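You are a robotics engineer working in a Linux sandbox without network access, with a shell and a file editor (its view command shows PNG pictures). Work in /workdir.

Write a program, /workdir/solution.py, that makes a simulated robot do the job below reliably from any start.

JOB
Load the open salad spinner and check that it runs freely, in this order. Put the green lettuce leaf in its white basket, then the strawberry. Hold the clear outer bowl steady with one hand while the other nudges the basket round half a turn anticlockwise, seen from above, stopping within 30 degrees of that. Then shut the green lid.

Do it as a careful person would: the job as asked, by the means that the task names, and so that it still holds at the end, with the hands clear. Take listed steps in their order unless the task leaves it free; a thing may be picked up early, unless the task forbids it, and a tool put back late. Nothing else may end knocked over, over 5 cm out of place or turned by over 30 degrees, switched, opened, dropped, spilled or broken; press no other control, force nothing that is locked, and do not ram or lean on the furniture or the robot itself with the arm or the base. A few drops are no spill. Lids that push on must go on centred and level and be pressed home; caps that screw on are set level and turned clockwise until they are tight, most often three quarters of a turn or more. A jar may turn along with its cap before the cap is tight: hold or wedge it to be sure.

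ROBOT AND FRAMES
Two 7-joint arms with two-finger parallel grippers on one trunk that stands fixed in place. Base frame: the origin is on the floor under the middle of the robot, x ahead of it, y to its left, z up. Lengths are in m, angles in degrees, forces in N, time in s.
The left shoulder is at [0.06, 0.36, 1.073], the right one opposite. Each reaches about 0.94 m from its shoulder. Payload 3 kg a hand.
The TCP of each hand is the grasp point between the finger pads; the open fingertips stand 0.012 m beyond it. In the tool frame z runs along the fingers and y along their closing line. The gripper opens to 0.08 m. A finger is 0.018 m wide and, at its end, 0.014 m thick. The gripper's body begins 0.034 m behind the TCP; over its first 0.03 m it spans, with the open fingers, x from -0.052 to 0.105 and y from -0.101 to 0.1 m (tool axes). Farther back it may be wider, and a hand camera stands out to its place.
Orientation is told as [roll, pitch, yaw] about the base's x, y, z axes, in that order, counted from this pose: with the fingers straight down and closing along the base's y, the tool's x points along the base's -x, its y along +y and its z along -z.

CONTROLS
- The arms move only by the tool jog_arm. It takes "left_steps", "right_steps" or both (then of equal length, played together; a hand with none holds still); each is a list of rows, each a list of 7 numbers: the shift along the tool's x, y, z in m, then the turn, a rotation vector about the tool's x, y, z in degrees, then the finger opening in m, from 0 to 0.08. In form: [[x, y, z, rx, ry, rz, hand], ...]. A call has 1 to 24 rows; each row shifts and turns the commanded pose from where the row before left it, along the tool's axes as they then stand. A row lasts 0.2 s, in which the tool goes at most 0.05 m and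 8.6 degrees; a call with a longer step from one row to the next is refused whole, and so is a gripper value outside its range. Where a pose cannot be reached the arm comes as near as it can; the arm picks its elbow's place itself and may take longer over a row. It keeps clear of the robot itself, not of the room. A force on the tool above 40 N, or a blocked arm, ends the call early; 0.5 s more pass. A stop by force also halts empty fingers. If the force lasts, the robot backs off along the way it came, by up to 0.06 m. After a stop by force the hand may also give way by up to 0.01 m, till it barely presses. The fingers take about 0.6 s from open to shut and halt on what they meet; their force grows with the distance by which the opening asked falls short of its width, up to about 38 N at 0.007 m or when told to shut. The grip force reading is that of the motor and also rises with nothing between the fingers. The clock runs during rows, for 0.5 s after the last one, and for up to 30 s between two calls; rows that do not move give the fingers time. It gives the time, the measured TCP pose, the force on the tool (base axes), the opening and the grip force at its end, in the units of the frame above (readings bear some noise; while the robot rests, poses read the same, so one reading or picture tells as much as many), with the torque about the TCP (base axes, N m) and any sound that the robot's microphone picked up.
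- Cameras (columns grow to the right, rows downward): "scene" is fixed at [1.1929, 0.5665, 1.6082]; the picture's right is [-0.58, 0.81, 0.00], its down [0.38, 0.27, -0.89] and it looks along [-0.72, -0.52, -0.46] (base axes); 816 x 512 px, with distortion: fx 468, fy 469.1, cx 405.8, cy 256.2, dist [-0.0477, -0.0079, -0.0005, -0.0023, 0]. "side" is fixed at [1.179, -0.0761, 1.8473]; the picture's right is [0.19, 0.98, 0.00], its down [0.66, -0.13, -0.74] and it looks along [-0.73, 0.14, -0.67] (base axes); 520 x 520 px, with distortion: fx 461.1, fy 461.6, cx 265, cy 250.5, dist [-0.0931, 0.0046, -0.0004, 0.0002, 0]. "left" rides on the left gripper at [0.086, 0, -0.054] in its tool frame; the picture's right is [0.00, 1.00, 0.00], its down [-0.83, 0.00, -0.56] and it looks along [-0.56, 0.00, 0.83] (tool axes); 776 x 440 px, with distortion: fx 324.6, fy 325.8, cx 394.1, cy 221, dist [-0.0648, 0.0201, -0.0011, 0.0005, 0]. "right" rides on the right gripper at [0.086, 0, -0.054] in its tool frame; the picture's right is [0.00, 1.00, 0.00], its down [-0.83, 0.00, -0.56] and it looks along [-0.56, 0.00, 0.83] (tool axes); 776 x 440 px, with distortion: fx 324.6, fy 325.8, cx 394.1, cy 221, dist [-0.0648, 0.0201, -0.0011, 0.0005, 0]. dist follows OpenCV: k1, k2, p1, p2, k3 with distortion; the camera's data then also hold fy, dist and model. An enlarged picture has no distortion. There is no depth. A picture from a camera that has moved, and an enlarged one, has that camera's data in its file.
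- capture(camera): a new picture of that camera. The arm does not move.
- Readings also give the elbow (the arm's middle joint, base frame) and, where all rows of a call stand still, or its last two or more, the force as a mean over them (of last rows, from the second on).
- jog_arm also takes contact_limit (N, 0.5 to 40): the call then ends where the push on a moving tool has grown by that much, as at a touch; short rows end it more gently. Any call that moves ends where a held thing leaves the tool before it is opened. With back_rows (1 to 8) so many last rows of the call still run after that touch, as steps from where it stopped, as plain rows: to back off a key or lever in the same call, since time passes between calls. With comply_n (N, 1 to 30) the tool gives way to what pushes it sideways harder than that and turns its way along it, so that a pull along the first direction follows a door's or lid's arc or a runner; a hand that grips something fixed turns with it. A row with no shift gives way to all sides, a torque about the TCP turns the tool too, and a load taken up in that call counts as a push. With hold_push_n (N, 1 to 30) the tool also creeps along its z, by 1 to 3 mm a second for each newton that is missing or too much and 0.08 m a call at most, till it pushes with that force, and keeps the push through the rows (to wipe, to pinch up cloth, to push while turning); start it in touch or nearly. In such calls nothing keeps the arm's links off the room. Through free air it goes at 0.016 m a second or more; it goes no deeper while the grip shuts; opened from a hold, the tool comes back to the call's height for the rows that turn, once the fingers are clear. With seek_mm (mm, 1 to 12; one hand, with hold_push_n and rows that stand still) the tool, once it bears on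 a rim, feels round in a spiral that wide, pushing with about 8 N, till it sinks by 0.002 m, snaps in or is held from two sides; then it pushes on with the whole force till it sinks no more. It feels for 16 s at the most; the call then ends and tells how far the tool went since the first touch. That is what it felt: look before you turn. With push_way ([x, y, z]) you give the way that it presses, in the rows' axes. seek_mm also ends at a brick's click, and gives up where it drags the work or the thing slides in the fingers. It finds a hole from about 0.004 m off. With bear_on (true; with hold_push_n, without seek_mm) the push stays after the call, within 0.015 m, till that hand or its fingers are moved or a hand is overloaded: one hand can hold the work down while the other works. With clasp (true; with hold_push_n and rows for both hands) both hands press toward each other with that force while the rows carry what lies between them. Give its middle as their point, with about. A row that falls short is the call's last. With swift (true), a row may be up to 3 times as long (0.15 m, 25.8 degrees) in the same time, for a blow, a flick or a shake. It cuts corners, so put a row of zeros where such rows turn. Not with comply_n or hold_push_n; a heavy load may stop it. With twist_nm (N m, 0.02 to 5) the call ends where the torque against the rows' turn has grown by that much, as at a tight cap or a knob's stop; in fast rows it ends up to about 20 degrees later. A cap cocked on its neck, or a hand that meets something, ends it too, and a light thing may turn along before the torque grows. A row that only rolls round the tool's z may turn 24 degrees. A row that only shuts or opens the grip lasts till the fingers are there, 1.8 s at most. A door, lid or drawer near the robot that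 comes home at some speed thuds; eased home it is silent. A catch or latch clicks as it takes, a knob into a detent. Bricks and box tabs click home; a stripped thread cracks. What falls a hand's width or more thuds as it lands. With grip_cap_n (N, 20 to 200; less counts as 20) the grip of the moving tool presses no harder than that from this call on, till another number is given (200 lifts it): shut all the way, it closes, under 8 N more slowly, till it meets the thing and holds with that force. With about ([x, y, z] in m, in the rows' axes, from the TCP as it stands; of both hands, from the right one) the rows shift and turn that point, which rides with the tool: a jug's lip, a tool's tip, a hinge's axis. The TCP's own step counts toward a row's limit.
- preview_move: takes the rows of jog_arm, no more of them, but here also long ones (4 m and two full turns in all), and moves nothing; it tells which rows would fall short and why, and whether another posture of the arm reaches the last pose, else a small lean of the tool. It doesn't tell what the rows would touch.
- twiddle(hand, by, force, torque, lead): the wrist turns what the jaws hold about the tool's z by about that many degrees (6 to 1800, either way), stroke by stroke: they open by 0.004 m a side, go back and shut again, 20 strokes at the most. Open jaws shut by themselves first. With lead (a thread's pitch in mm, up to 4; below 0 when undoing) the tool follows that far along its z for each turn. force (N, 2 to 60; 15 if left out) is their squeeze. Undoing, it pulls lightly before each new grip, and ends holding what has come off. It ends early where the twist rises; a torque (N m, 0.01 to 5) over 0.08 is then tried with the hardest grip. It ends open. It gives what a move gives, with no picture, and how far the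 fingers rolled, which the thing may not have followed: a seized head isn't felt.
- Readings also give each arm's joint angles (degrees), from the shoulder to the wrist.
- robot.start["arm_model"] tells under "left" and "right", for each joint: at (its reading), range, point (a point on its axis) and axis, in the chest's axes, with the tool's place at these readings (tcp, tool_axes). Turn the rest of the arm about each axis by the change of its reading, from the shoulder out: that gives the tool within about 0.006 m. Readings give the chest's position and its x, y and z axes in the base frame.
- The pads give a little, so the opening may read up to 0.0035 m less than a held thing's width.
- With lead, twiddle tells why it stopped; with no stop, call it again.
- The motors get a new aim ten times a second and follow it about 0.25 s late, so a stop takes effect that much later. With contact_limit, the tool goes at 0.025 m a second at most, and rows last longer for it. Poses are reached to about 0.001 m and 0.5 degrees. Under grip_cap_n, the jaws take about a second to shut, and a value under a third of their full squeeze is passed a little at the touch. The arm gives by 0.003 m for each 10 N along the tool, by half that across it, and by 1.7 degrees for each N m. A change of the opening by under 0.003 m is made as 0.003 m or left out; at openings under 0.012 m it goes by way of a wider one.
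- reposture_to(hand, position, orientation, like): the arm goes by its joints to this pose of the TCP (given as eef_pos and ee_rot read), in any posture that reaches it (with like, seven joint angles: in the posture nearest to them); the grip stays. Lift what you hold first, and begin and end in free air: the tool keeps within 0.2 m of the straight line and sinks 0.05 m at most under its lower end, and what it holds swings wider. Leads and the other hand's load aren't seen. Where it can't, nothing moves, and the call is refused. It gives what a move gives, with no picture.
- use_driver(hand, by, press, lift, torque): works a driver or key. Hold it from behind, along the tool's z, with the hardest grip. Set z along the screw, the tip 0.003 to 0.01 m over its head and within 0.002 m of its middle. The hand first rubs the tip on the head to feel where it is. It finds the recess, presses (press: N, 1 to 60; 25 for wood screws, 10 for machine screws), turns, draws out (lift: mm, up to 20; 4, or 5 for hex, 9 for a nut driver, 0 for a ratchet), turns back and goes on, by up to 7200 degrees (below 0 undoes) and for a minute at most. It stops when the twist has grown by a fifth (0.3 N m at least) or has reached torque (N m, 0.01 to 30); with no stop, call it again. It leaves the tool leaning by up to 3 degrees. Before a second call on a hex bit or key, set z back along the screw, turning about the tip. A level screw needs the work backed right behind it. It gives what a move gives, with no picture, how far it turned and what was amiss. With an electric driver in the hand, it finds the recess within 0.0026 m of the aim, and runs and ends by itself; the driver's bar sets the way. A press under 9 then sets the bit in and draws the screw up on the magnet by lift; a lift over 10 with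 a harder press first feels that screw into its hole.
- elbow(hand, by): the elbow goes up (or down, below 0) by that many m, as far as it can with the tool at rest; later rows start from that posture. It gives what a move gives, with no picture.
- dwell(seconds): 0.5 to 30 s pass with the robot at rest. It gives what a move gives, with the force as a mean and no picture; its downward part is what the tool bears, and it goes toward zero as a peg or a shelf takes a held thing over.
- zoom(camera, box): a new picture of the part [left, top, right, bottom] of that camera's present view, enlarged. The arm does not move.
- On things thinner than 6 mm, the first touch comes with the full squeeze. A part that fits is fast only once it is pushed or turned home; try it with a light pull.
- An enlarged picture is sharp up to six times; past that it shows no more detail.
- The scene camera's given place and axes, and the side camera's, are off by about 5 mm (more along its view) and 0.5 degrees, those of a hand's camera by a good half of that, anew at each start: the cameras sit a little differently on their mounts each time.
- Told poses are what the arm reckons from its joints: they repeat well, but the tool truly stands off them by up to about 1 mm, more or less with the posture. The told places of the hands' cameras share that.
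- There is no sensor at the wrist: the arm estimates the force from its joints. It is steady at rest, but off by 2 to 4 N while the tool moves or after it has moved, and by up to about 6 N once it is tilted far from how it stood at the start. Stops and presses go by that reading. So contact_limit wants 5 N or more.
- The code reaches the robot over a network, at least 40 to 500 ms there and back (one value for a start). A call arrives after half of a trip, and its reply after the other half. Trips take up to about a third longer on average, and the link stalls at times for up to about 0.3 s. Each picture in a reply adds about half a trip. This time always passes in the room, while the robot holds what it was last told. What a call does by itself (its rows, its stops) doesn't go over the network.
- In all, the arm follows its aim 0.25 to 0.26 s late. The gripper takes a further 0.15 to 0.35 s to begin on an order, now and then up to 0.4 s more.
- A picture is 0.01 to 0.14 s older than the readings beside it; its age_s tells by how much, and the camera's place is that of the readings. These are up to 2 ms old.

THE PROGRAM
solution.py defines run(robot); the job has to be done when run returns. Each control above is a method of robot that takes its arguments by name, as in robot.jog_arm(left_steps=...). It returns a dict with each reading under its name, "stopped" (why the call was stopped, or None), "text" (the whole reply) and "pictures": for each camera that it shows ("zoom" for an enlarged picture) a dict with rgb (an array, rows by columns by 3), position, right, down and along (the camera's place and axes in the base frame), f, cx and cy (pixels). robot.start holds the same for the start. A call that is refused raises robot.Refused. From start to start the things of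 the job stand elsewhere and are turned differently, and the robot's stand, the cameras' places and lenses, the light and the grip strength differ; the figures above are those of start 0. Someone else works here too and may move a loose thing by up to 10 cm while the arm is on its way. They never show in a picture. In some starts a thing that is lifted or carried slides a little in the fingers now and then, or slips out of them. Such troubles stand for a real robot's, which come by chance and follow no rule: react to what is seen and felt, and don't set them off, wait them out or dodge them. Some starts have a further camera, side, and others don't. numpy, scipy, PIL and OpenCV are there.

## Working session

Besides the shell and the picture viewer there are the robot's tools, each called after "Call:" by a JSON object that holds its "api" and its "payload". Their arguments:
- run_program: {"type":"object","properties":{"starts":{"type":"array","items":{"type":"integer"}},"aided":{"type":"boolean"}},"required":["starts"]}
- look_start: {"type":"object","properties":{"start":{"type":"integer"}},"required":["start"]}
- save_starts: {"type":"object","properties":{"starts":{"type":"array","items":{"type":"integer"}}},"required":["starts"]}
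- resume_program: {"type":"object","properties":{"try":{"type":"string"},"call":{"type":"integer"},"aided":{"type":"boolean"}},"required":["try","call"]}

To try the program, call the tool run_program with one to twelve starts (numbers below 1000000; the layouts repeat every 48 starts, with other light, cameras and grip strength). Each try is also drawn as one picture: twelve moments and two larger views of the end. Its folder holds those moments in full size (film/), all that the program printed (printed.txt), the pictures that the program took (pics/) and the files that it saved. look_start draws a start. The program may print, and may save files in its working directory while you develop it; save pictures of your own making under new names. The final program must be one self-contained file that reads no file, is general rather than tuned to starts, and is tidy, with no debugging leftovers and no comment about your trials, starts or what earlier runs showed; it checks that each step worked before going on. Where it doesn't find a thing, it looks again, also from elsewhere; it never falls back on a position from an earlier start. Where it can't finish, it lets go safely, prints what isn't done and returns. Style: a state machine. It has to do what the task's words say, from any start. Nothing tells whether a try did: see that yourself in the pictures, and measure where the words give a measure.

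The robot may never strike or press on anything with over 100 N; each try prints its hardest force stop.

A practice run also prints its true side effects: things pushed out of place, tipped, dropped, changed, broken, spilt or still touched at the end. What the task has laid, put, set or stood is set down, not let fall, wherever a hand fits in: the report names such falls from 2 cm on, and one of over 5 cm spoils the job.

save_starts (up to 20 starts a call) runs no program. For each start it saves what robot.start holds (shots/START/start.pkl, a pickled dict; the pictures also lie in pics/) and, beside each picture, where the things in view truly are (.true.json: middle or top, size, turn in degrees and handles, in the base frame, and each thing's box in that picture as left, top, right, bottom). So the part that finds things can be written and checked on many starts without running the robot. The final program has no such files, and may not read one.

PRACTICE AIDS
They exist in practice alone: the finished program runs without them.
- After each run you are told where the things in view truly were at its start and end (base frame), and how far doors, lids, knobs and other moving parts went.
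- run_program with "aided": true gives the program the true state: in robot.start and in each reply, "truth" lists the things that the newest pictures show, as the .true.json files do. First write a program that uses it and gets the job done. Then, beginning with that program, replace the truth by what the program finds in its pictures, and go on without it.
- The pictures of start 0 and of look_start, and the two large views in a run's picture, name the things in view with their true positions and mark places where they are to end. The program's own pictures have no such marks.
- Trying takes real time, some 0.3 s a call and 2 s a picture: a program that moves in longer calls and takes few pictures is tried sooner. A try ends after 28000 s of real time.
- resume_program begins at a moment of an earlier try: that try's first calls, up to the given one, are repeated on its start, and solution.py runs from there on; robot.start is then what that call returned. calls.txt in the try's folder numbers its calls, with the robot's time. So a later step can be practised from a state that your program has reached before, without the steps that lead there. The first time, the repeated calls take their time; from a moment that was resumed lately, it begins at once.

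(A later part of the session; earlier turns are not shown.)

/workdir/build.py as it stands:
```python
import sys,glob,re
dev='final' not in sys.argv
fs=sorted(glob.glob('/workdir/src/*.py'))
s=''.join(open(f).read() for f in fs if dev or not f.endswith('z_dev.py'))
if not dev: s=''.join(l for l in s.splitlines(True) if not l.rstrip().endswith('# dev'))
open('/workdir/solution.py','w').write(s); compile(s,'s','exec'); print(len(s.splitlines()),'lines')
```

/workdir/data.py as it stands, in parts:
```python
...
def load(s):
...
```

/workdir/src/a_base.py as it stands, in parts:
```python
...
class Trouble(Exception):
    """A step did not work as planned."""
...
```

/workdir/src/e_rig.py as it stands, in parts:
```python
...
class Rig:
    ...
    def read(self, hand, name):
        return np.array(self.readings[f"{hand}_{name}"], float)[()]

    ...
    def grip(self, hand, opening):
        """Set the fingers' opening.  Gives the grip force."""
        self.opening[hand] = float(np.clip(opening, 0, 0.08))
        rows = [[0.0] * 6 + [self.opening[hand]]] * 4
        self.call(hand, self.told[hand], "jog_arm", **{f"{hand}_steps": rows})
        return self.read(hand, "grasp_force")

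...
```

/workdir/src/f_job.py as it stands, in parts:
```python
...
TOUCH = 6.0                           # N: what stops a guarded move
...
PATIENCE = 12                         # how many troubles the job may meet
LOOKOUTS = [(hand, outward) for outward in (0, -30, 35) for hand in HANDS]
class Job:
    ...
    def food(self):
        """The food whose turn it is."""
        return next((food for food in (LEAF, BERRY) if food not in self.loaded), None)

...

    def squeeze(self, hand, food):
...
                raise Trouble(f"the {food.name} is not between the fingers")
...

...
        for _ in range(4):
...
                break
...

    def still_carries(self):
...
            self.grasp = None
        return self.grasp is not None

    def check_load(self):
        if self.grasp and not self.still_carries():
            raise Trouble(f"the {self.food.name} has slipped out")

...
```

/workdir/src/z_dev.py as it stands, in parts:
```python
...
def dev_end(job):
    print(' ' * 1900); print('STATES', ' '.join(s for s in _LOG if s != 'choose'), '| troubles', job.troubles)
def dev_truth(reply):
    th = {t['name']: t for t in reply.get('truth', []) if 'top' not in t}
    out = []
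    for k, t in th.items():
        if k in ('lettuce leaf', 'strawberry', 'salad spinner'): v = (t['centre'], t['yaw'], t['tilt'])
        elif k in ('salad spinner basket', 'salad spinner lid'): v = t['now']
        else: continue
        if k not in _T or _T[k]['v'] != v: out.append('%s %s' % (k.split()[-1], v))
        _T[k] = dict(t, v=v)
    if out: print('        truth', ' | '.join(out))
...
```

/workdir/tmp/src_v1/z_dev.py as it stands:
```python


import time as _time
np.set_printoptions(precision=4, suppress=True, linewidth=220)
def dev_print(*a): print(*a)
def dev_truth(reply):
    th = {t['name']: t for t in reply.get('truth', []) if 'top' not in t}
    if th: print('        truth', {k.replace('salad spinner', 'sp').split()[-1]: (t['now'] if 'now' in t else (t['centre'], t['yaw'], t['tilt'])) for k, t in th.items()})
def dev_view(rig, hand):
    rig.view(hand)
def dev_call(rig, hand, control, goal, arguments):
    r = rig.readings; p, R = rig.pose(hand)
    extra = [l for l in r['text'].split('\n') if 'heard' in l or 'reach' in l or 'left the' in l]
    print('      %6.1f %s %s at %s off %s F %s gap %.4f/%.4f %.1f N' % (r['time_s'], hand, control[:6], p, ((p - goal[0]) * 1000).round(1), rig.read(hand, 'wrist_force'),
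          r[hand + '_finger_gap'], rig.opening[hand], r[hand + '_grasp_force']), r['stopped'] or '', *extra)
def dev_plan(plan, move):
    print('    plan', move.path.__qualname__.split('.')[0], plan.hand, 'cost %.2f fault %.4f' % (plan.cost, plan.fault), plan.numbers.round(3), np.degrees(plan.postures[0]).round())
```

```bash
cd /workdir && cat > sub.py <<'E'
def sub(p,*pairs):
    p='/workdir/src/'+p
    s=open(p).read()
    for a,b in pairs:
        assert s.count(a)==1,(p,a,s.count(a))
        s=s.replace(a,b)
    open(p,'w').write(s)
E
python - <<'E'
from sub import sub
s=open('/workdir/src/f_job.py').read()
a=s.index('    def squeeze('); b=s.index('    def check_load(')
sub('f_job.py',(s[a:b],'''    def squeeze(self, hand, food):
        """Close on soft food by so little at a time that the jaws never fall into their hard grip."""
        self.rig.grip(hand, food.width + 0.005)
        while not self.firm(hand):
            gap = self.rig.read(hand, "finger_gap")
            if gap < 0.7 * food.width:
                raise Trouble(f"the {food.name} is not between the fingers")
            self.rig.grip(hand, gap + 0.004)          # in free air the jaws make no steps under 0.003
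            self.rig.grip(hand, gap - 0.001)

    def firm(self, hand):
        """Tighten a light touch to a gentle grip.  Gives whether the fingers hold something."""
        for _ in range(4):
            gap, force = self.rig.read(hand, "finger_gap"), self.rig.read(hand, "grasp_force")
            if force > GENTLE or (force < 0.35 and gap < self.rig.opening[hand] + 0.0001):
                break
            self.rig.grip(hand, gap - 0.0006)
        return self.rig.read(hand, "grasp_force") > GENTLE / 2

    def still_carries(self):
        if self.rig.read(self.grasp.hand, "grasp_force") < GENTLE / 2 and not self.firm(self.grasp.hand):
            self.grasp = None
        return self.grasp is not None

'''),
("PATIENCE = 12 ","GENTLE = 1.9                          # N: the grip on food\nPATIENCE = 12 "))
sub('z_dev.py',("print('\\n'*3 + '.' * 1500); print(","print(' ' * 1900); print("))
import json,glob
S=set()
for f in glob.glob('/workdir/shots/*/pics/*.true.json'):
    for t in json.load(open(f))['things']:
        if t['name'] in('lettuce leaf','strawberry','salad spinner') : S.add((t['name'],tuple(t.get('size',()))))
print(S)
E
python build.py
cat > show.sh <<'E'
#!/bin/bash
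# condensed log of a run
grep -v "repost" $1/printed.txt | grep -vE "^ +$|STATE choose" | awk '/jog_ar/ && !/stopped|heard|reach/ {next} {print}' | cut -c1-${2:-190}
E
chmod +x show.sh
```

```text
{('salad spinner', (0.25, 0.265, 0.128)), ('lettuce leaf', (0.044, 0.09, 0.009)), ('strawberry', (0.03, 0.034, 0.029))}
1449 lines
```

Call:
{"api": "run_program", "payload": {"starts": [0,1,2], "aided": true}}

```text
start 0: the program ran to its end; ended at 319 s after 167 calls; force stops 0; side effects: none; picture: runs/013_start0/film.png
truly, at the start (base frame, m): lettuce leaf middle [0.663, -0.211, 0.904], turned 22.0 degrees; salad spinner basket top [0.617, 0.178, 0.916], turned 91.0 degrees; strawberry middle [0.628, 0.395, 0.914], turned 106.0 degrees; salad spinner middle [0.609, 0.178, 0.964], turned 91.0 degrees; salad spinner basket middle [0.617, 0.178, 0.947], turned to -0.0 degrees (shut 0.0, open 360.0); salad spinner lid middle [0.444, 0.176, 1.158], turned to 105.0 degrees (shut 0.0, open 105.0); salad spinner crank middle [0.408, 0.176, 1.103], turned to -0.0 degrees (shut 0.0, open 360.0)
truly, at the end (base frame, m): strawberry middle [0.651, 0.234, 0.929], turned 173.0 degrees; salad spinner middle [0.61, 0.181, 0.964], turned 94.0 degrees; salad spinner basket middle [0.617, 0.182, 0.947], turned to 176.6 degrees (shut 0.0, open 360.0); salad spinner lid middle [0.619, 0.182, 1.029], turned to -0.0 degrees (shut 0.0, open 105.0)
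truly, parts that move: salad spinner basket turns from 0 (shut) to 360 (open) degrees: -0 at the start, -0 to -0 on the way, 0 at the end; salad spinner lid turns from 0 (shut) to 105 (open) degrees: 105 at the start, -0 to 105 on the way, -0 at the end; salad spinner crank turns from 0 (shut) to 360 (open) degrees: -0 at the start, -1.1 to -0 on the way, -1.1 at the end; cutlery top drawer slides from 0 (shut) to 380 (open) mm: 0 at the start, 0 to 0 on the way, 0 at the end; cutlery second drawer slides from 0 (shut) to 380 (open) mm: 0 at the start, 0 to 0 on the way, 0 at the end; salad spinner basket turns from 0 (shut) to 360 (open) degrees: 0.7 at the start, 0.7 to 176.6 on the way, 176.6 at the end; salad spinner basket turns from 0 (shut) to 360 (open) degrees: 0.7 at the start, 0.7 to 0.7 on the way, 0.7 at the end; salad spinner basket turns from 0 (shut) to 360 (open) degrees: 0.7 at the start, 0.7 to 176.6 on the way, 176.6 at the end
 0.0000 [-1.706  0.209  1.28   0.386] [ -3.  13.  18.  67.  19. 102.  92.]
       312.7 left repost at [0.6186 0.1592 1.3211] off [-0.4  0.1  0.5] F [0.6 1.1 0. ] gap 0.0619/0.0620 0.1 N 
    lid angle 0.0
STATE choose 312.7
STATE retire 312.7
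       315.8 left repost at [0.5068 0.4805 1.4079] off [ 0.5 -0.5 -0. ] F [ 0.9 -0.7  0.3] gap 0.0619/0.0620 0.0 N 
       318.5 left repost at [0.2383 0.6134 1.4672] off [ 0.7 -0.7  0.1] F [-1.2  0.8  0.7] gap 0.0619/0.0620 0.1 N 
The job is done.
                                                                                                                                                                                                                                                                                                                                                                                                                                                                                                                                                                                                                                                                                                                                                                                                                                                                                                                                                                                                                                                                                                                                                                                                                                                                                                                                                                                                                                                                                                                                                                                                                                                                                                                                                                                                                                                                                                                                                                            
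STATES survey pick place inspect pick place inspect hold nudge inspect shut check_lid retire | troubles 0

start 1: the program ran to its end; ended at 380 s after 174 calls; force stops 0; side effects: none; picture: runs/013_start1/film.png
truly, at the start (base frame, m): lettuce leaf middle [0.637, -0.223, 0.904], turned -78.0 degrees; salad spinner basket top [0.706, 0.12, 0.916], turned -90.0 degrees; strawberry middle [0.541, 0.183, 0.914], turned -139.0 degrees; salad spinner middle [0.714, 0.12, 0.964], turned -90.0 degrees; salad spinner basket middle [0.706, 0.12, 0.947], turned to 0.0 degrees (shut 0.0, open 360.0); salad spinner lid middle [0.879, 0.12, 1.158], turned to 105.0 degrees (shut 0.0, open 105.0)
truly, at the end (base frame, m): lettuce leaf middle [0.706, 0.075, 0.92], turned -80.0 degrees; strawberry middle [0.653, 0.11, 0.93], turned -87.0 degrees; salad spinner middle [0.707, 0.118, 0.964], turned -83.0 degrees; salad spinner basket middle [0.7, 0.117, 0.947], turned to 175.7 degrees (shut 0.0, open 360.0); salad spinner lid middle [0.698, 0.117, 1.029], turned to -0.0 degrees (shut 0.0, open 105.0)
truly, parts that move: salad spinner basket turns from 0 (shut) to 360 (open) degrees: 0 at the start, 0 to 0.1 on the way, 0.1 at the end; salad spinner lid turns from 0 (shut) to 105 (open) degrees: 105 at the start, -0 to 105 on the way, -0 at the end; salad spinner crank turns from 0 (shut) to 360 (open) degrees: 0 at the start, -1.7 to 0.3 on the way, 0.2 at the end; cutlery top drawer slides from 0 (shut) to 380 (open) mm: 0 at the start, 0 to 0 on the way, 0 at the end; salad spinner basket turns from 0 (shut) to 360 (open) degrees: 0.2 at the start, 0.2 to 0.2 on the way, 0.2 at the end; salad spinner basket turns from 0 (shut) to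 360 (open) degrees: 0.2 at the start, -0.1 to 148 on the way, 148 at the end; salad spinner basket turns from 0 (shut) to 360 (open) degrees: 177 at the start, 177 to 177.5 on the way, 177.2 at the end; soda maker locking bolt slides from 0 (shut) to 22 (open) mm: 0 at the start, 0 to 0 on the way, 0 at the end
 [0.3 1.1 1.2] gap 0.0600/0.0601 0.1 N 
    lid angle 3.0000000000000004
STATE choose 371.1
STATE retire 371.1
       374.5 left repost at [0.6265 0.3992 1.369 ] off [-0.2  0.3 -0.4] F [-0.7 -1.  -0.6] gap 0.0600/0.0601 0.0 N 
       377.1 left repost at [0.4499 0.5816 1.4251] off [-0.2  0.2  0.5] F [-1.4  0.4 -0.2] gap 0.0600/0.0601 0.1 N 
       379.8 left repost at [0.2381 0.6138 1.4674] off [ 0.4 -0.   0.2] F [0.2 0.5 0.6] gap 0.0600/0.0601 0.1 N 
The job is done.
                                                                                                                                                                                                                                                                                                                                                                                                                                                                                                                                                                                                                                                                                                                                                                                                                                                                                                                                                                                                                                                                                                                                                                                                                                                                                                                                                                                                                                                                                                                                                                                                                                                                             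                                                                                                                                                                                                                                                                                               
STATES survey pick place inspect pick recover survey pick place inspect hold nudge inspect shut check_lid retire | troubles 1

start 2: the program ran to its end; ended at 503 s after 262 calls; force stops 0; side effects: leaf broken; picture: runs/013_start2/film.png
truly, at the start (base frame, m): lettuce leaf middle [0.543, -0.353, 0.904], turned -79.0 degrees; salad spinner basket top [0.653, 0.162, 0.916], turned 116.0 degrees; strawberry middle [0.583, 0.387, 0.914], turned 49.0 degrees; salad spinner middle [0.646, 0.159, 0.964], turned 116.0 degrees; salad spinner basket middle [0.653, 0.162, 0.947], turned to -0.0 degrees (shut 0.0, open 360.0); salad spinner lid middle [0.498, 0.086, 1.158], turned to 105.0 degrees (shut 0.0, open 105.0); salad spinner crank middle [0.466, 0.07, 1.103], turned to -0.0 degrees (shut 0.0, open 360.0)
truly, at the end (base frame, m): lettuce leaf middle [0.546, -0.352, 0.905], turned -67.0 degrees; salad spinner basket top [0.531, 0.155, 0.916], turned 118.0 degrees; strawberry middle [0.583, 0.387, 0.914], turned 49.0 degrees; salad spinner middle [0.525, 0.15, 0.964], turned 133.0 degrees; salad spinner basket middle [0.531, 0.155, 0.947], turned to -15.2 degrees (shut 0.0, open 360.0); salad spinner lid middle [0.466, 0.094, 1.155], turned to 69.4 degrees (shut 0.0, open 105.0)
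truly, parts that move: salad spinner basket turns from 0 (shut) to 360 (open) degrees: -0 at the start, -0 to -0 on the way, -0 at the end; salad spinner lid turns from 0 (shut) to 105 (open) degrees: 105 at the start, 69.4 to 105 on the way, 69.4 at the end; salad spinner crank turns from 0 (shut) to 360 (open) degrees: -0 at the start, -36.2 to 2.1 on the way, -15.3 at the end; salad spinner basket turns from 0 (shut) to 360 (open) degrees: 4 at the start, 2.8 to 4 on the way, 2.8 at the end; salad spinner basket turns from 0 (shut) to 360 (open) degrees: -15.2 at the start, -15.2 to -15.2 on the way, -15.2 at the end
[-0.6 -1.   0.2] F [0.9 1.9 0.7] gap 0.0799/0.0799 0.1 N 
       503.1 right repost at [ 0.2384 -0.6138  1.4674] off [ 0.5 -0.1  0.2] F [0.5 2.2 0. ] gap 0.0799/0.0799 0.0 N 
Not done: putting the lettuce leaf in the basket, putting the strawberry in the basket, turning the basket, shutting the lid.
                                                                                                                                                                                                                                                                                                                                                                                                                                                                                                                                                                                                                                                                                                                                                                                                                                                                                                                                                                                                                                                                                                                                                                                                                                                                                                                                                                                                                                                                                                                              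                                                                                                                                                                                                                                                                                                                                                                                                                                              
STATES survey pick recover survey pick place recover survey place recover survey place recover survey place recover survey place recover survey place recover survey place recover survey place recover survey place recover survey place recover survey place recover survey place give_up | troubles 13
```

```bash
cd /workdir && grep -vE "^ +$|STATE choose" runs/013_start2/printed.txt | cut -c1-210 | head -130
```

```text
        truth leaf ([0.543, -0.353, 0.904], -79.0, 0) | strawberry ([0.583, 0.387, 0.914], 49.0, 0) | spinner ([0.646, 0.159, 0.964], 116.0, 0) | basket -0.0 | lid 105.0
STATE survey 0.0
    spinner score 3.00
    spinner [0.6503 0.1621] -153.9 ERR [-2.7  0.1] -0.3
    food lettuce leaf [ 0.5445 -0.3543] 9 w 4.05 eyes 4 ERR [ 1.5 -1.3] -2
    food strawberry [0.582  0.3865] 0 w 4.06 eyes 4 ERR [-1.  -0.5] 0
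STATE pick 0.0
    plan grasping right cost 0.40 fault 0.0000 [ 0.003 -0.018  0.     0.     0.     0.003  0.004] [ -0.  -8.   1. 136.   0.  51.  -8.]
    plan placing right cost 7.74 fault 0.0000 [ 2.197 -0.682  0.032 -0.037  0.02   1.009] [  7.  61.  58.  43.  -9.  89. -84.]
    plan grasping left cost 1.67 fault 0.0001 [-3.268  0.638  0.    -0.001 -0.002 -0.     0.006] [ 65.  53.   3.  55. -41.  63. -97.]
    plan placing left cost 1.38 fault 0.0002 [-0.463  0.186 -0.389 -0.008  0.001  0.956] [-6. 21. 26. 89. 12. 86. -7.]
        10.9 right repost at [ 0.4319 -0.259   1.4257] off [ 0.5  0.4 -0.4] F [-0.6  2.  -1.8] gap 0.0799/0.0799 0.1 N 
        12.8 right repost at [ 0.3877 -0.4767  1.4485] off [-0.1 -0.3  0.4] F [-0.1  1.   0.3] gap 0.0799/0.0799 0.0 N 
        14.8 right repost at [ 0.2379 -0.6135  1.4669] off [-0.   0.2 -0.3] F [ 1.8  1.8 -1. ] gap 0.0799/0.0799 0.2 N 
        16.9 left jog_ar at [0.4147 0.2522 1.4379] off [0.2 0.  0.1] F [-1.  -1.1 -0.6] gap 0.0710/0.0710 0.1 N 
        18.9 left repost at [0.565  0.0969 1.3433] off [ 0.  -1.2  0. ] F [-0.2  0.3 -1.7] gap 0.0710/0.0710 0.0 N 
        20.9 left repost at [ 0.5983 -0.1321  1.1946] off [ 0.1 -0.3  0.4] F [-0.2 -0.5 -1.7] gap 0.0710/0.0710 0.1 N 
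        23.7 left repost at [ 0.4771 -0.3553  0.9998] off [0.1 0.5 0.4] F [ 0.   0.6 -2.1] gap 0.0710/0.0710 0.1 N 
    food lettuce leaf [ 0.5475 -0.3506] 11 w 0.83 eyes 1 ERR [4.5 2.4] 0
    plan grasping left cost 1.31 fault 0.0005 [-3.281  0.651  0.    -0.001  0.003  0.002  0.001] [ 66.  54.   1.  52. -40.  65. -96.]
        29.7 left jog_ar at [ 0.5221 -0.3519  0.9442] off [-0.2  0.1 -0.2] F [ 0.8  0.5 -0.1] gap 0.0710/0.0710 0.1 N 
    food lettuce leaf [ 0.5467 -0.3504] 11 w 0.83 eyes 1 ERR [3.7 2.6] -0
        32.8 left jog_ar at [ 0.5435 -0.3508  0.9167] off [-0.   0.1  0.1] F [ 0.  -0.5 -0.3] gap 0.0710/0.0710 0.0 N 
        35.0 left jog_ar at [ 0.5433 -0.3509  0.9167] off [-0.2 -0.   0.1] F [ 0.2 -0.5 -0.2] gap 0.0480/0.0480 0.0 N 
        37.1 left jog_ar at [ 0.5433 -0.351   0.9167] off [-0.2 -0.1  0.1] F [ 0.1 -0.7 -0.2] gap 0.0519/0.0520 0.1 N 
        39.2 left jog_ar at [ 0.5432 -0.351   0.9167] off [-0.3 -0.1  0.1] F [ 0.1 -0.7 -0.1] gap 0.0470/0.0470 0.1 N 
        41.4 left jog_ar at [ 0.5432 -0.351   0.9167] off [-0.3 -0.1  0.1] F [ 0.3 -0.6 -0.3] gap 0.0510/0.0510 0.0 N 
        43.5 left jog_ar at [ 0.5433 -0.3509  0.9167] off [-0.2 -0.   0.1] F [ 0.3 -0.6 -0.2] gap 0.0461/0.0460 0.1 N 
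        45.2 left jog_ar at [ 0.5433 -0.3509  0.9167] off [-0.2 -0.   0.1] F [ 0.3 -0.6 -0.1] gap 0.0461/0.0455 0.1 N 
        46.9 left jog_ar at [ 0.5433 -0.351   0.9167] off [-0.2 -0.1  0.1] F [ 0.1 -0.7 -0.2] gap 0.0461/0.0455 0.0 N 
        48.7 left jog_ar at [ 0.5433 -0.351   0.9167] off [-0.2 -0.1  0.1] F [ 0.3 -0.6 -0.3] gap 0.0461/0.0455 0.0 N 
        50.4 left jog_ar at [ 0.5433 -0.351   0.9167] off [-0.2 -0.1  0.1] F [ 0.3 -0.7 -0.3] gap 0.0461/0.0455 0.0 N 
        52.6 left jog_ar at [ 0.5432 -0.351   0.9167] off [-0.3 -0.1  0.1] F [ 0.3 -0.8 -0.2] gap 0.0500/0.0501 0.0 N 
        54.5 left jog_ar at [ 0.5433 -0.3509  0.9167] off [-0.2 -0.   0.1] F [ 0.3 -0.5 -0.1] gap 0.0449/0.0451 0.0 N 
        56.2 left jog_ar at [ 0.5433 -0.351   0.9167] off [-0.2 -0.1  0.1] F [ 0.3 -0.8 -0.2] gap 0.0490/0.0489 0.0 N 
        58.2 left jog_ar at [ 0.5432 -0.351   0.9167] off [-0.3 -0.1  0.1] F [ 0.2 -0.8 -0.2] gap 0.0440/0.0439 0.1 N 
        60.3 left jog_ar at [ 0.5433 -0.351   0.9167] off [-0.2 -0.1  0.1] F [ 0.1 -0.7 -0.1] gap 0.0480/0.0480 0.1 N 
        62.4 left jog_ar at [ 0.5432 -0.351   0.9167] off [-0.3 -0.1  0.1] F [ 0.2 -0.7 -0.1] gap 0.0430/0.0430 0.0 N 
        64.4 left jog_ar at [ 0.5433 -0.351   0.9167] off [-0.2 -0.1  0.1] F [ 0.2 -0.7 -0.2] gap 0.0470/0.0470 0.0 N 
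        66.5 left jog_ar at [ 0.5433 -0.351   0.9167] off [-0.2 -0.1  0.1] F [ 0.1 -0.7  0. ] gap 0.0420/0.0420 0.4 N 
        68.4 left jog_ar at [ 0.5433 -0.351   0.9167] off [-0.2 -0.1  0.1] F [ 0.  -0.7 -0.2] gap 0.0413/0.0414 1.0 N 
        70.8 left jog_ar at [ 0.5433 -0.351   0.9168] off [-0.2 -0.1  0.2] F [ 0.1 -0.7 -0.2] gap 0.0403/0.0407 0.0 N 
        72.7 left jog_ar at [ 0.5433 -0.351   0.9168] off [-0.2 -0.1  0.2] F [ 0.  -0.7 -0.2] gap 0.0442/0.0443 0.0 N 
        74.7 left jog_ar at [ 0.5432 -0.351   0.9167] off [-0.3 -0.1  0.1] F [ 0.1 -0.8 -0.1] gap 0.0393/0.0393 0.0 N 
        76.6 left jog_ar at [ 0.5433 -0.351   0.9167] off [-0.2 -0.1  0.1] F [ 0.1 -0.8 -0.2] gap 0.0433/0.0433 0.0 N 
        78.7 left jog_ar at [ 0.5433 -0.351   0.9168] off [-0.2 -0.1  0.2] F [ 0.1 -0.7 -0.1] gap 0.0384/0.0383 0.2 N 
        80.4 left jog_ar at [ 0.5433 -0.351   0.9168] off [-0.2 -0.1  0.2] F [ 0.3 -0.7 -0.1] gap 0.0424/0.0424 0.0 N 
        81.9 left jog_ar at [ 0.5433 -0.351   0.9174] off [-0.2 -0.1  0.8] F [ 0.6 -1.1  0.4] gap 0.0358/0.0374 2.5 N stopped in row 1 (left hand): the held thing left the tool; the commanded pose is now the 
        84.8 left jog_ar at [ 0.4799 -0.3564  1.0041] off [ 0.2 -0.2 -0.6] F [ 0.1  0.7 -2.3] gap 0.0384/0.0374 0.0 N 
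        86.5 left jog_ar at [ 0.4801 -0.3565  1.0044] off [ 0.4 -0.3 -0.3] F [ 0.1  0.9 -2. ] gap 0.0384/0.0378 0.1 N 
        88.3 left jog_ar at [ 0.48   -0.3565  1.0044] off [ 0.3 -0.3 -0.3] F [ 0.1  0.9 -2. ] gap 0.0384/0.0378 0.0 N 
        90.0 left jog_ar at [ 0.4801 -0.3565  1.0044] off [ 0.4 -0.3 -0.3] F [ 0.1  1.  -2. ] gap 0.0384/0.0378 0.0 N 
        91.7 left jog_ar at [ 0.48   -0.3565  1.0044] off [ 0.3 -0.3 -0.3] F [-0.1  1.  -2.1] gap 0.0384/0.0378 0.1 N 
pick: the lettuce leaf has slipped out
STATE recover 91.7
        truth leaf ([0.544, -0.35, 0.905], -71.0, 0)
STATE survey 91.7
    spinner score 1.19
    spinner [0.6582 0.1615] -154.0 ERR [ 5.2 -0.5] -0.4
    food lettuce leaf [ 0.5478 -0.3476] 17 w 3.26 eyes 3 ERR [3.8 2.4] -2
    food strawberry [0.5878 0.3905] 0 w 2.04 eyes 2 ERR [4.8 3.5] 0
STATE pick 91.7
    plan grasping right cost 0.50 fault 0.0000 [-0.009 -0.114  0.    -0.002 -0.004 -0.004  0.001] [-19. -12.  19. 140.   8.  45. -22.]
    plan placing right cost 4.46 fault 0.0412 [ 3.206  0.006 -0.239  0.032  0.006  0.965] [  73.   61.  -75.   53.   71.   92. -161.]
    plan grasping left cost 1.70 fault 0.0005 [ 2.955  0.705  0.    -0.001  0.005  0.002  0.003] [ 67.  56.  -1.  50. -41.  67. -93.]
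    plan placing left cost 1.51 fault 0.0004 [-1.86   0.23  -0.394 -0.004  0.001  0.957] [-21.  38.  62.  78. -36. 109. -65.]
       103.2 left jog_ar at [ 0.4801 -0.3565  1.0044] off [ 0.4 -0.3 -0.3] F [ 0.1  0.8 -1.9] gap 0.0714/0.0710 0.0 N 
       104.4 left repost at [ 0.4795 -0.357   1.0017] off [0.7 0.1 0.5] F [-0.8 -0.5 -0.9] gap 0.0714/0.0710 0.2 N 
    food lettuce leaf [ 0.5479 -0.3474] 16 w 0.91 eyes 1 ERR [3.9 2.6] -3
    plan grasping left cost 1.68 fault 0.0001 [ 2.955  0.705  0.    -0.001  0.005  0.002  0.003] [ 66.  56.   1.  50. -43.  67. -92.]
       109.1 left jog_ar at [ 0.5208 -0.3507  0.944 ] off [-0.4 -0.4  0.7] F [ 0.2 -0.8 -1.3] gap 0.0714/0.0710 0.1 N 
    food lettuce leaf [ 0.5473 -0.3473] 16 w 0.92 eyes 1 ERR [3.3 2.7] -3
       112.0 left jog_ar at [ 0.5436 -0.3478  0.9161] off [-0.2  0.2 -0.5] F [-0.4  1.6 -0.7] gap 0.0714/0.0710 0.1 N 
       114.2 left jog_ar at [ 0.5435 -0.348   0.9165] off [-0.3  0.  -0.1] F [ 0.   1.7 -0.9] gap 0.0484/0.0480 0.1 N 
       115.9 left jog_ar at [ 0.5435 -0.348   0.9165] off [-0.3  0.  -0.1] F [-0.1  1.6 -0.9] gap 0.0484/0.0478 0.1 N 
       117.6 left jog_ar at [ 0.5435 -0.348   0.9165] off [-0.3  0.  -0.1] F [-0.1  1.8 -0.9] gap 0.0484/0.0478 0.1 N 
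       119.4 left jog_ar at [ 0.5435 -0.348   0.9165] off [-0.3  0.  -0.1] F [-0.1  1.6 -0.9] gap 0.0484/0.0478 0.0 N 
       121.1 left jog_ar at [ 0.5435 -0.348   0.9165] off [-0.3  0.  -0.1] F [ 0.   1.6 -0.8] gap 0.0484/0.0478 0.1 N 
       122.8 left jog_ar at [ 0.5435 -0.348   0.9165] off [-0.3  0.  -0.1] F [-0.1  1.7 -1.1] gap 0.0524/0.0524 0.0 N 
       124.8 left jog_ar at [ 0.5435 -0.348   0.9165] off [-0.3  0.  -0.1] F [ 0.   1.8 -1. ] gap 0.0475/0.0474 0.1 N 
       126.5 left jog_ar at [ 0.5435 -0.348   0.9165] off [-0.3  0.  -0.1] F [-0.1  1.6 -1. ] gap 0.0475/0.0469 0.1 N 
       128.3 left jog_ar at [ 0.5435 -0.348   0.9165] off [-0.3  0.  -0.1] F [ 0.   1.6 -1. ] gap 0.0475/0.0469 0.2 N 
       130.0 left jog_ar at [ 0.5435 -0.348   0.9165] off [-0.3  0.  -0.1] F [ 0.   1.6 -0.9] gap 0.0475/0.0469 0.0 N 
       131.7 left jog_ar at [ 0.5435 -0.348   0.9165] off [-0.3  0.  -0.1] F [ 0.   1.6 -1. ] gap 0.0475/0.0469 0.1 N 
       133.8 left jog_ar at [ 0.5435 -0.348   0.9165] off [-0.3  0.  -0.1] F [-0.2  1.7 -1. ] gap 0.0514/0.0515 0.1 N 
       135.7 left jog_ar at [ 0.5435 -0.348   0.9165] off [-0.3  0.  -0.1] F [-0.1  1.7 -0.9] gap 0.0463/0.0465 0.0 N 
       137.5 left jog_ar at [ 0.5435 -0.348   0.9165] off [-0.3  0.  -0.1] F [ 0.   1.7 -1. ] gap 0.0504/0.0503 0.1 N 
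       139.4 left jog_ar at [ 0.5435 -0.348   0.9165] off [-0.3  0.  -0.1] F [ 0.2  1.6 -0.9] gap 0.0454/0.0453 0.1 N 
       141.1 left jog_ar at [ 0.5435 -0.348   0.9165] off [-0.3  0.  -0.1] F [-0.1  1.8 -0.9] gap 0.0454/0.0448 0.1 N 
       142.8 left jog_ar at [ 0.5435 -0.348   0.9165] off [-0.3  0.  -0.1] F [-0.2  1.8 -1. ] gap 0.0454/0.0448 0.0 N 
       144.6 left jog_ar at [ 0.5435 -0.348   0.9165] off [-0.3  0.  -0.1] F [ 0.   1.6 -0.9] gap 0.0454/0.0448 0.0 N 
       146.3 left jog_ar at [ 0.5435 -0.348   0.9165] off [-0.3  0.  -0.1] F [-0.3  1.5 -1. ] gap 0.0454/0.0448 0.1 N 
       148.0 left jog_ar at [ 0.5435 -0.348   0.9165] off [-0.3  0.  -0.1] F [-0.1  1.7 -1. ] gap 0.0494/0.0494 0.1 N 
       149.9 left jog_ar at [ 0.5435 -0.348   0.9165] off [-0.3  0.  -0.1] F [ 0.1  1.7 -0.9] gap 0.0444/0.0444 0.0 N 
       151.6 left jog_ar at [ 0.5435 -0.348   0.9165] off [-0.3  0.  -0.1] F [ 0.   1.5 -0.9] gap 0.0484/0.0484 0.1 N 
       153.6 left jog_ar at [ 0.5435 -0.348   0.9165] off [-0.3  0.  -0.1] F [-0.1  1.7 -1. ] gap 0.0434/0.0434 0.0 N 
       155.7 left jog_ar at [ 0.5435 -0.348   0.9165] off [-0.3  0.  -0.1] F [-0.2  1.6 -0.9] gap 0.0475/0.0474 0.1 N 
       157.9 left jog_ar at [ 0.5435 -0.348   0.9165] off [-0.3  0.  -0.1] F [ 0.   1.7 -1. ] gap 0.0424/0.0424 0.0 N 
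       159.6 left jog_ar at [ 0.5435 -0.348   0.9165] off [-0.3  0.  -0.1] F [ 0.   1.5 -0.9] gap 0.0463/0.0464 0.1 N 
       161.8 left jog_ar at [ 0.5435 -0.348   0.9165] off [-0.3  0.  -0.1] F [ 0.1  1.6 -1.1] gap 0.0414/0.0414 0.1 N 
       163.9 left jog_ar at [ 0.5435 -0.348   0.9165] off [-0.3  0.  -0.1] F [ 0.   1.7 -1.1] gap 0.0454/0.0454 0.1 N 
       165.8 left jog_ar at [ 0.5435 -0.348   0.9165] off [-0.3  0.  -0.1] F [ 0.   1.8 -1. ] gap 0.0405/0.0404 0.0 N 
       167.5 left jog_ar at [ 0.5435 -0.348   0.9165] off [-0.3  0.  -0.1] F [ 0.   1.5 -1.1] gap 0.0405/0.0399 0.0 N 
       169.3 left jog_ar at [ 0.5435 -0.348   0.9165] off [-0.3  0.  -0.1] F [ 0.   1.7 -0.9] gap 0.0405/0.0399 0.0 N 
       171.0 left jog_ar at [ 0.5435 -0.348   0.9165] off [-0.3  0.  -0.1] F [ 0.   1.7 -0.9] gap 0.0405/0.0399 0.0 N 
       172.7 left jog_ar at [ 0.5435 -0.348   0.9165] off [-0.3  0.  -0.1] F [ 0.   1.6 -1. ] gap 0.0405/0.0399 0.1 N 
       174.8 left jog_ar at [ 0.5435 -0.348   0.9165] off [-0.3  0.  -0.1] F [ 0.   1.8 -0.9] gap 0.0444/0.0445 0.0 N 
       176.9 left jog_ar at [ 0.5435 -0.348   0.9165] off [-0.3  0.  -0.1] F [ 0.   1.7 -0.8] gap 0.0393/0.0395 0.1 N 
       178.6 left jog_ar at [ 0.5435 -0.348   0.9165] off [-0.3  0.  -0.1] F [ 0.   1.7 -1. ] gap 0.0434/0.0433 0.1 N 
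       185.2 left jog_ar at [ 0.5435 -0.348   0.9165] off [-0.3  0.  -0.1] F [-0.1  1.4 -0.9] gap 0.0386/0.0383 1.2 N 
       186.9 left jog_ar at [ 0.5435 -0.348   0.9165] off [-0.3  0.  -0.1] F [-0.1  1.4 -1.1] gap 0.0386/0.0380 0.5 N 
       188.7 left jog_ar at [ 0.5435 -0.348   0.9165] off [-0.3  0.  -0.1] F [-0.1  1.4 -1. ] gap 0.0386/0.0380 0.6 N 
       190.4 left jog_ar at [ 0.5435 -0.348   0.9165] off [-0.3  0.  -0.1] F [-0.2  1.5 -0.9] gap 0.0386/0.0380 0.2 N 
       192.2 left jog_ar at [ 0.5435 -0.348   0.9165] off [-0.3  0.  -0.1] F [-0.1  1.7 -1. ] gap 0.0386/0.0380 0.3 N 
       193.9 left jog_ar at [ 0.5435 -0.348   0.9165] off [-0.3  0.  -0.1] F [-0.1  1.6 -0.9] gap 0.0426/0.0426 0.1 N 
       195.5 left jog_ar at [ 0.5435 -0.348   0.9165] off [-0.3  0.  -0.1] F [-0.3  1.5 -1. ] gap 0.0367/0.0376 5.1 N stopped in row 3 (left hand): the held thing left the tool; the commanded pose is now the 
       198.4 left jog_ar at [ 0.4789 -0.3563  1.0017] off [-0.   0.5  0.5] F [ 0.1  0.9 -1.4] gap 0.0365/0.0376 4.6 N 
STATE place 198.4
       200.9 left repost at [ 0.5113 -0.2842  1.0073] off [ 0.3 -0.1 -0. ] F [ 0.4 -0.4 -0.1] gap 0.0367/0.0376 4.6 N 
       202.6 left repost at [ 0.5229 -0.2213  1.0588] off [-0.1 -0.2  0.2] F [ 0.1 -0.5 -0.7] gap 0.0367/0.0376 4.3 N 
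       204.3 left repost at [ 0.6297 -0.0797  1.2045] off [-0.1  0.1  0. ] F [ 0.6  0.1 -0.4] gap 0.0365/0.0376 4.6 N 
       206.4 left repost at [0.6479 0.0565 1.1373] off [-0.3 -0.7  0.3] F [ 0.2  0.2 -1. ] gap 0.0365/0.0376 5.0 N 
       208.5 left repost at [0.6245 0.1763 1.0997] off [0.5 0.2 0.7] F [-1.3 -1.6 -1.2] gap 0.0365/0.0376 3.9 N 
        truth leaf ([0.622, 0.172, 1.087], 7.0, 33) | spinner ([0.59, 0.151, 0.964], 79.0, 0) | basket 2.8 | lid 74.0
    ring score 0.13
place: the spinner is not where it was
STATE recover 208.5
STATE survey 208.5
    spinner score 0.77
    spinner [0.3347 0.2047] -12.7 ERR [-262.3   54.7] 178.0
```

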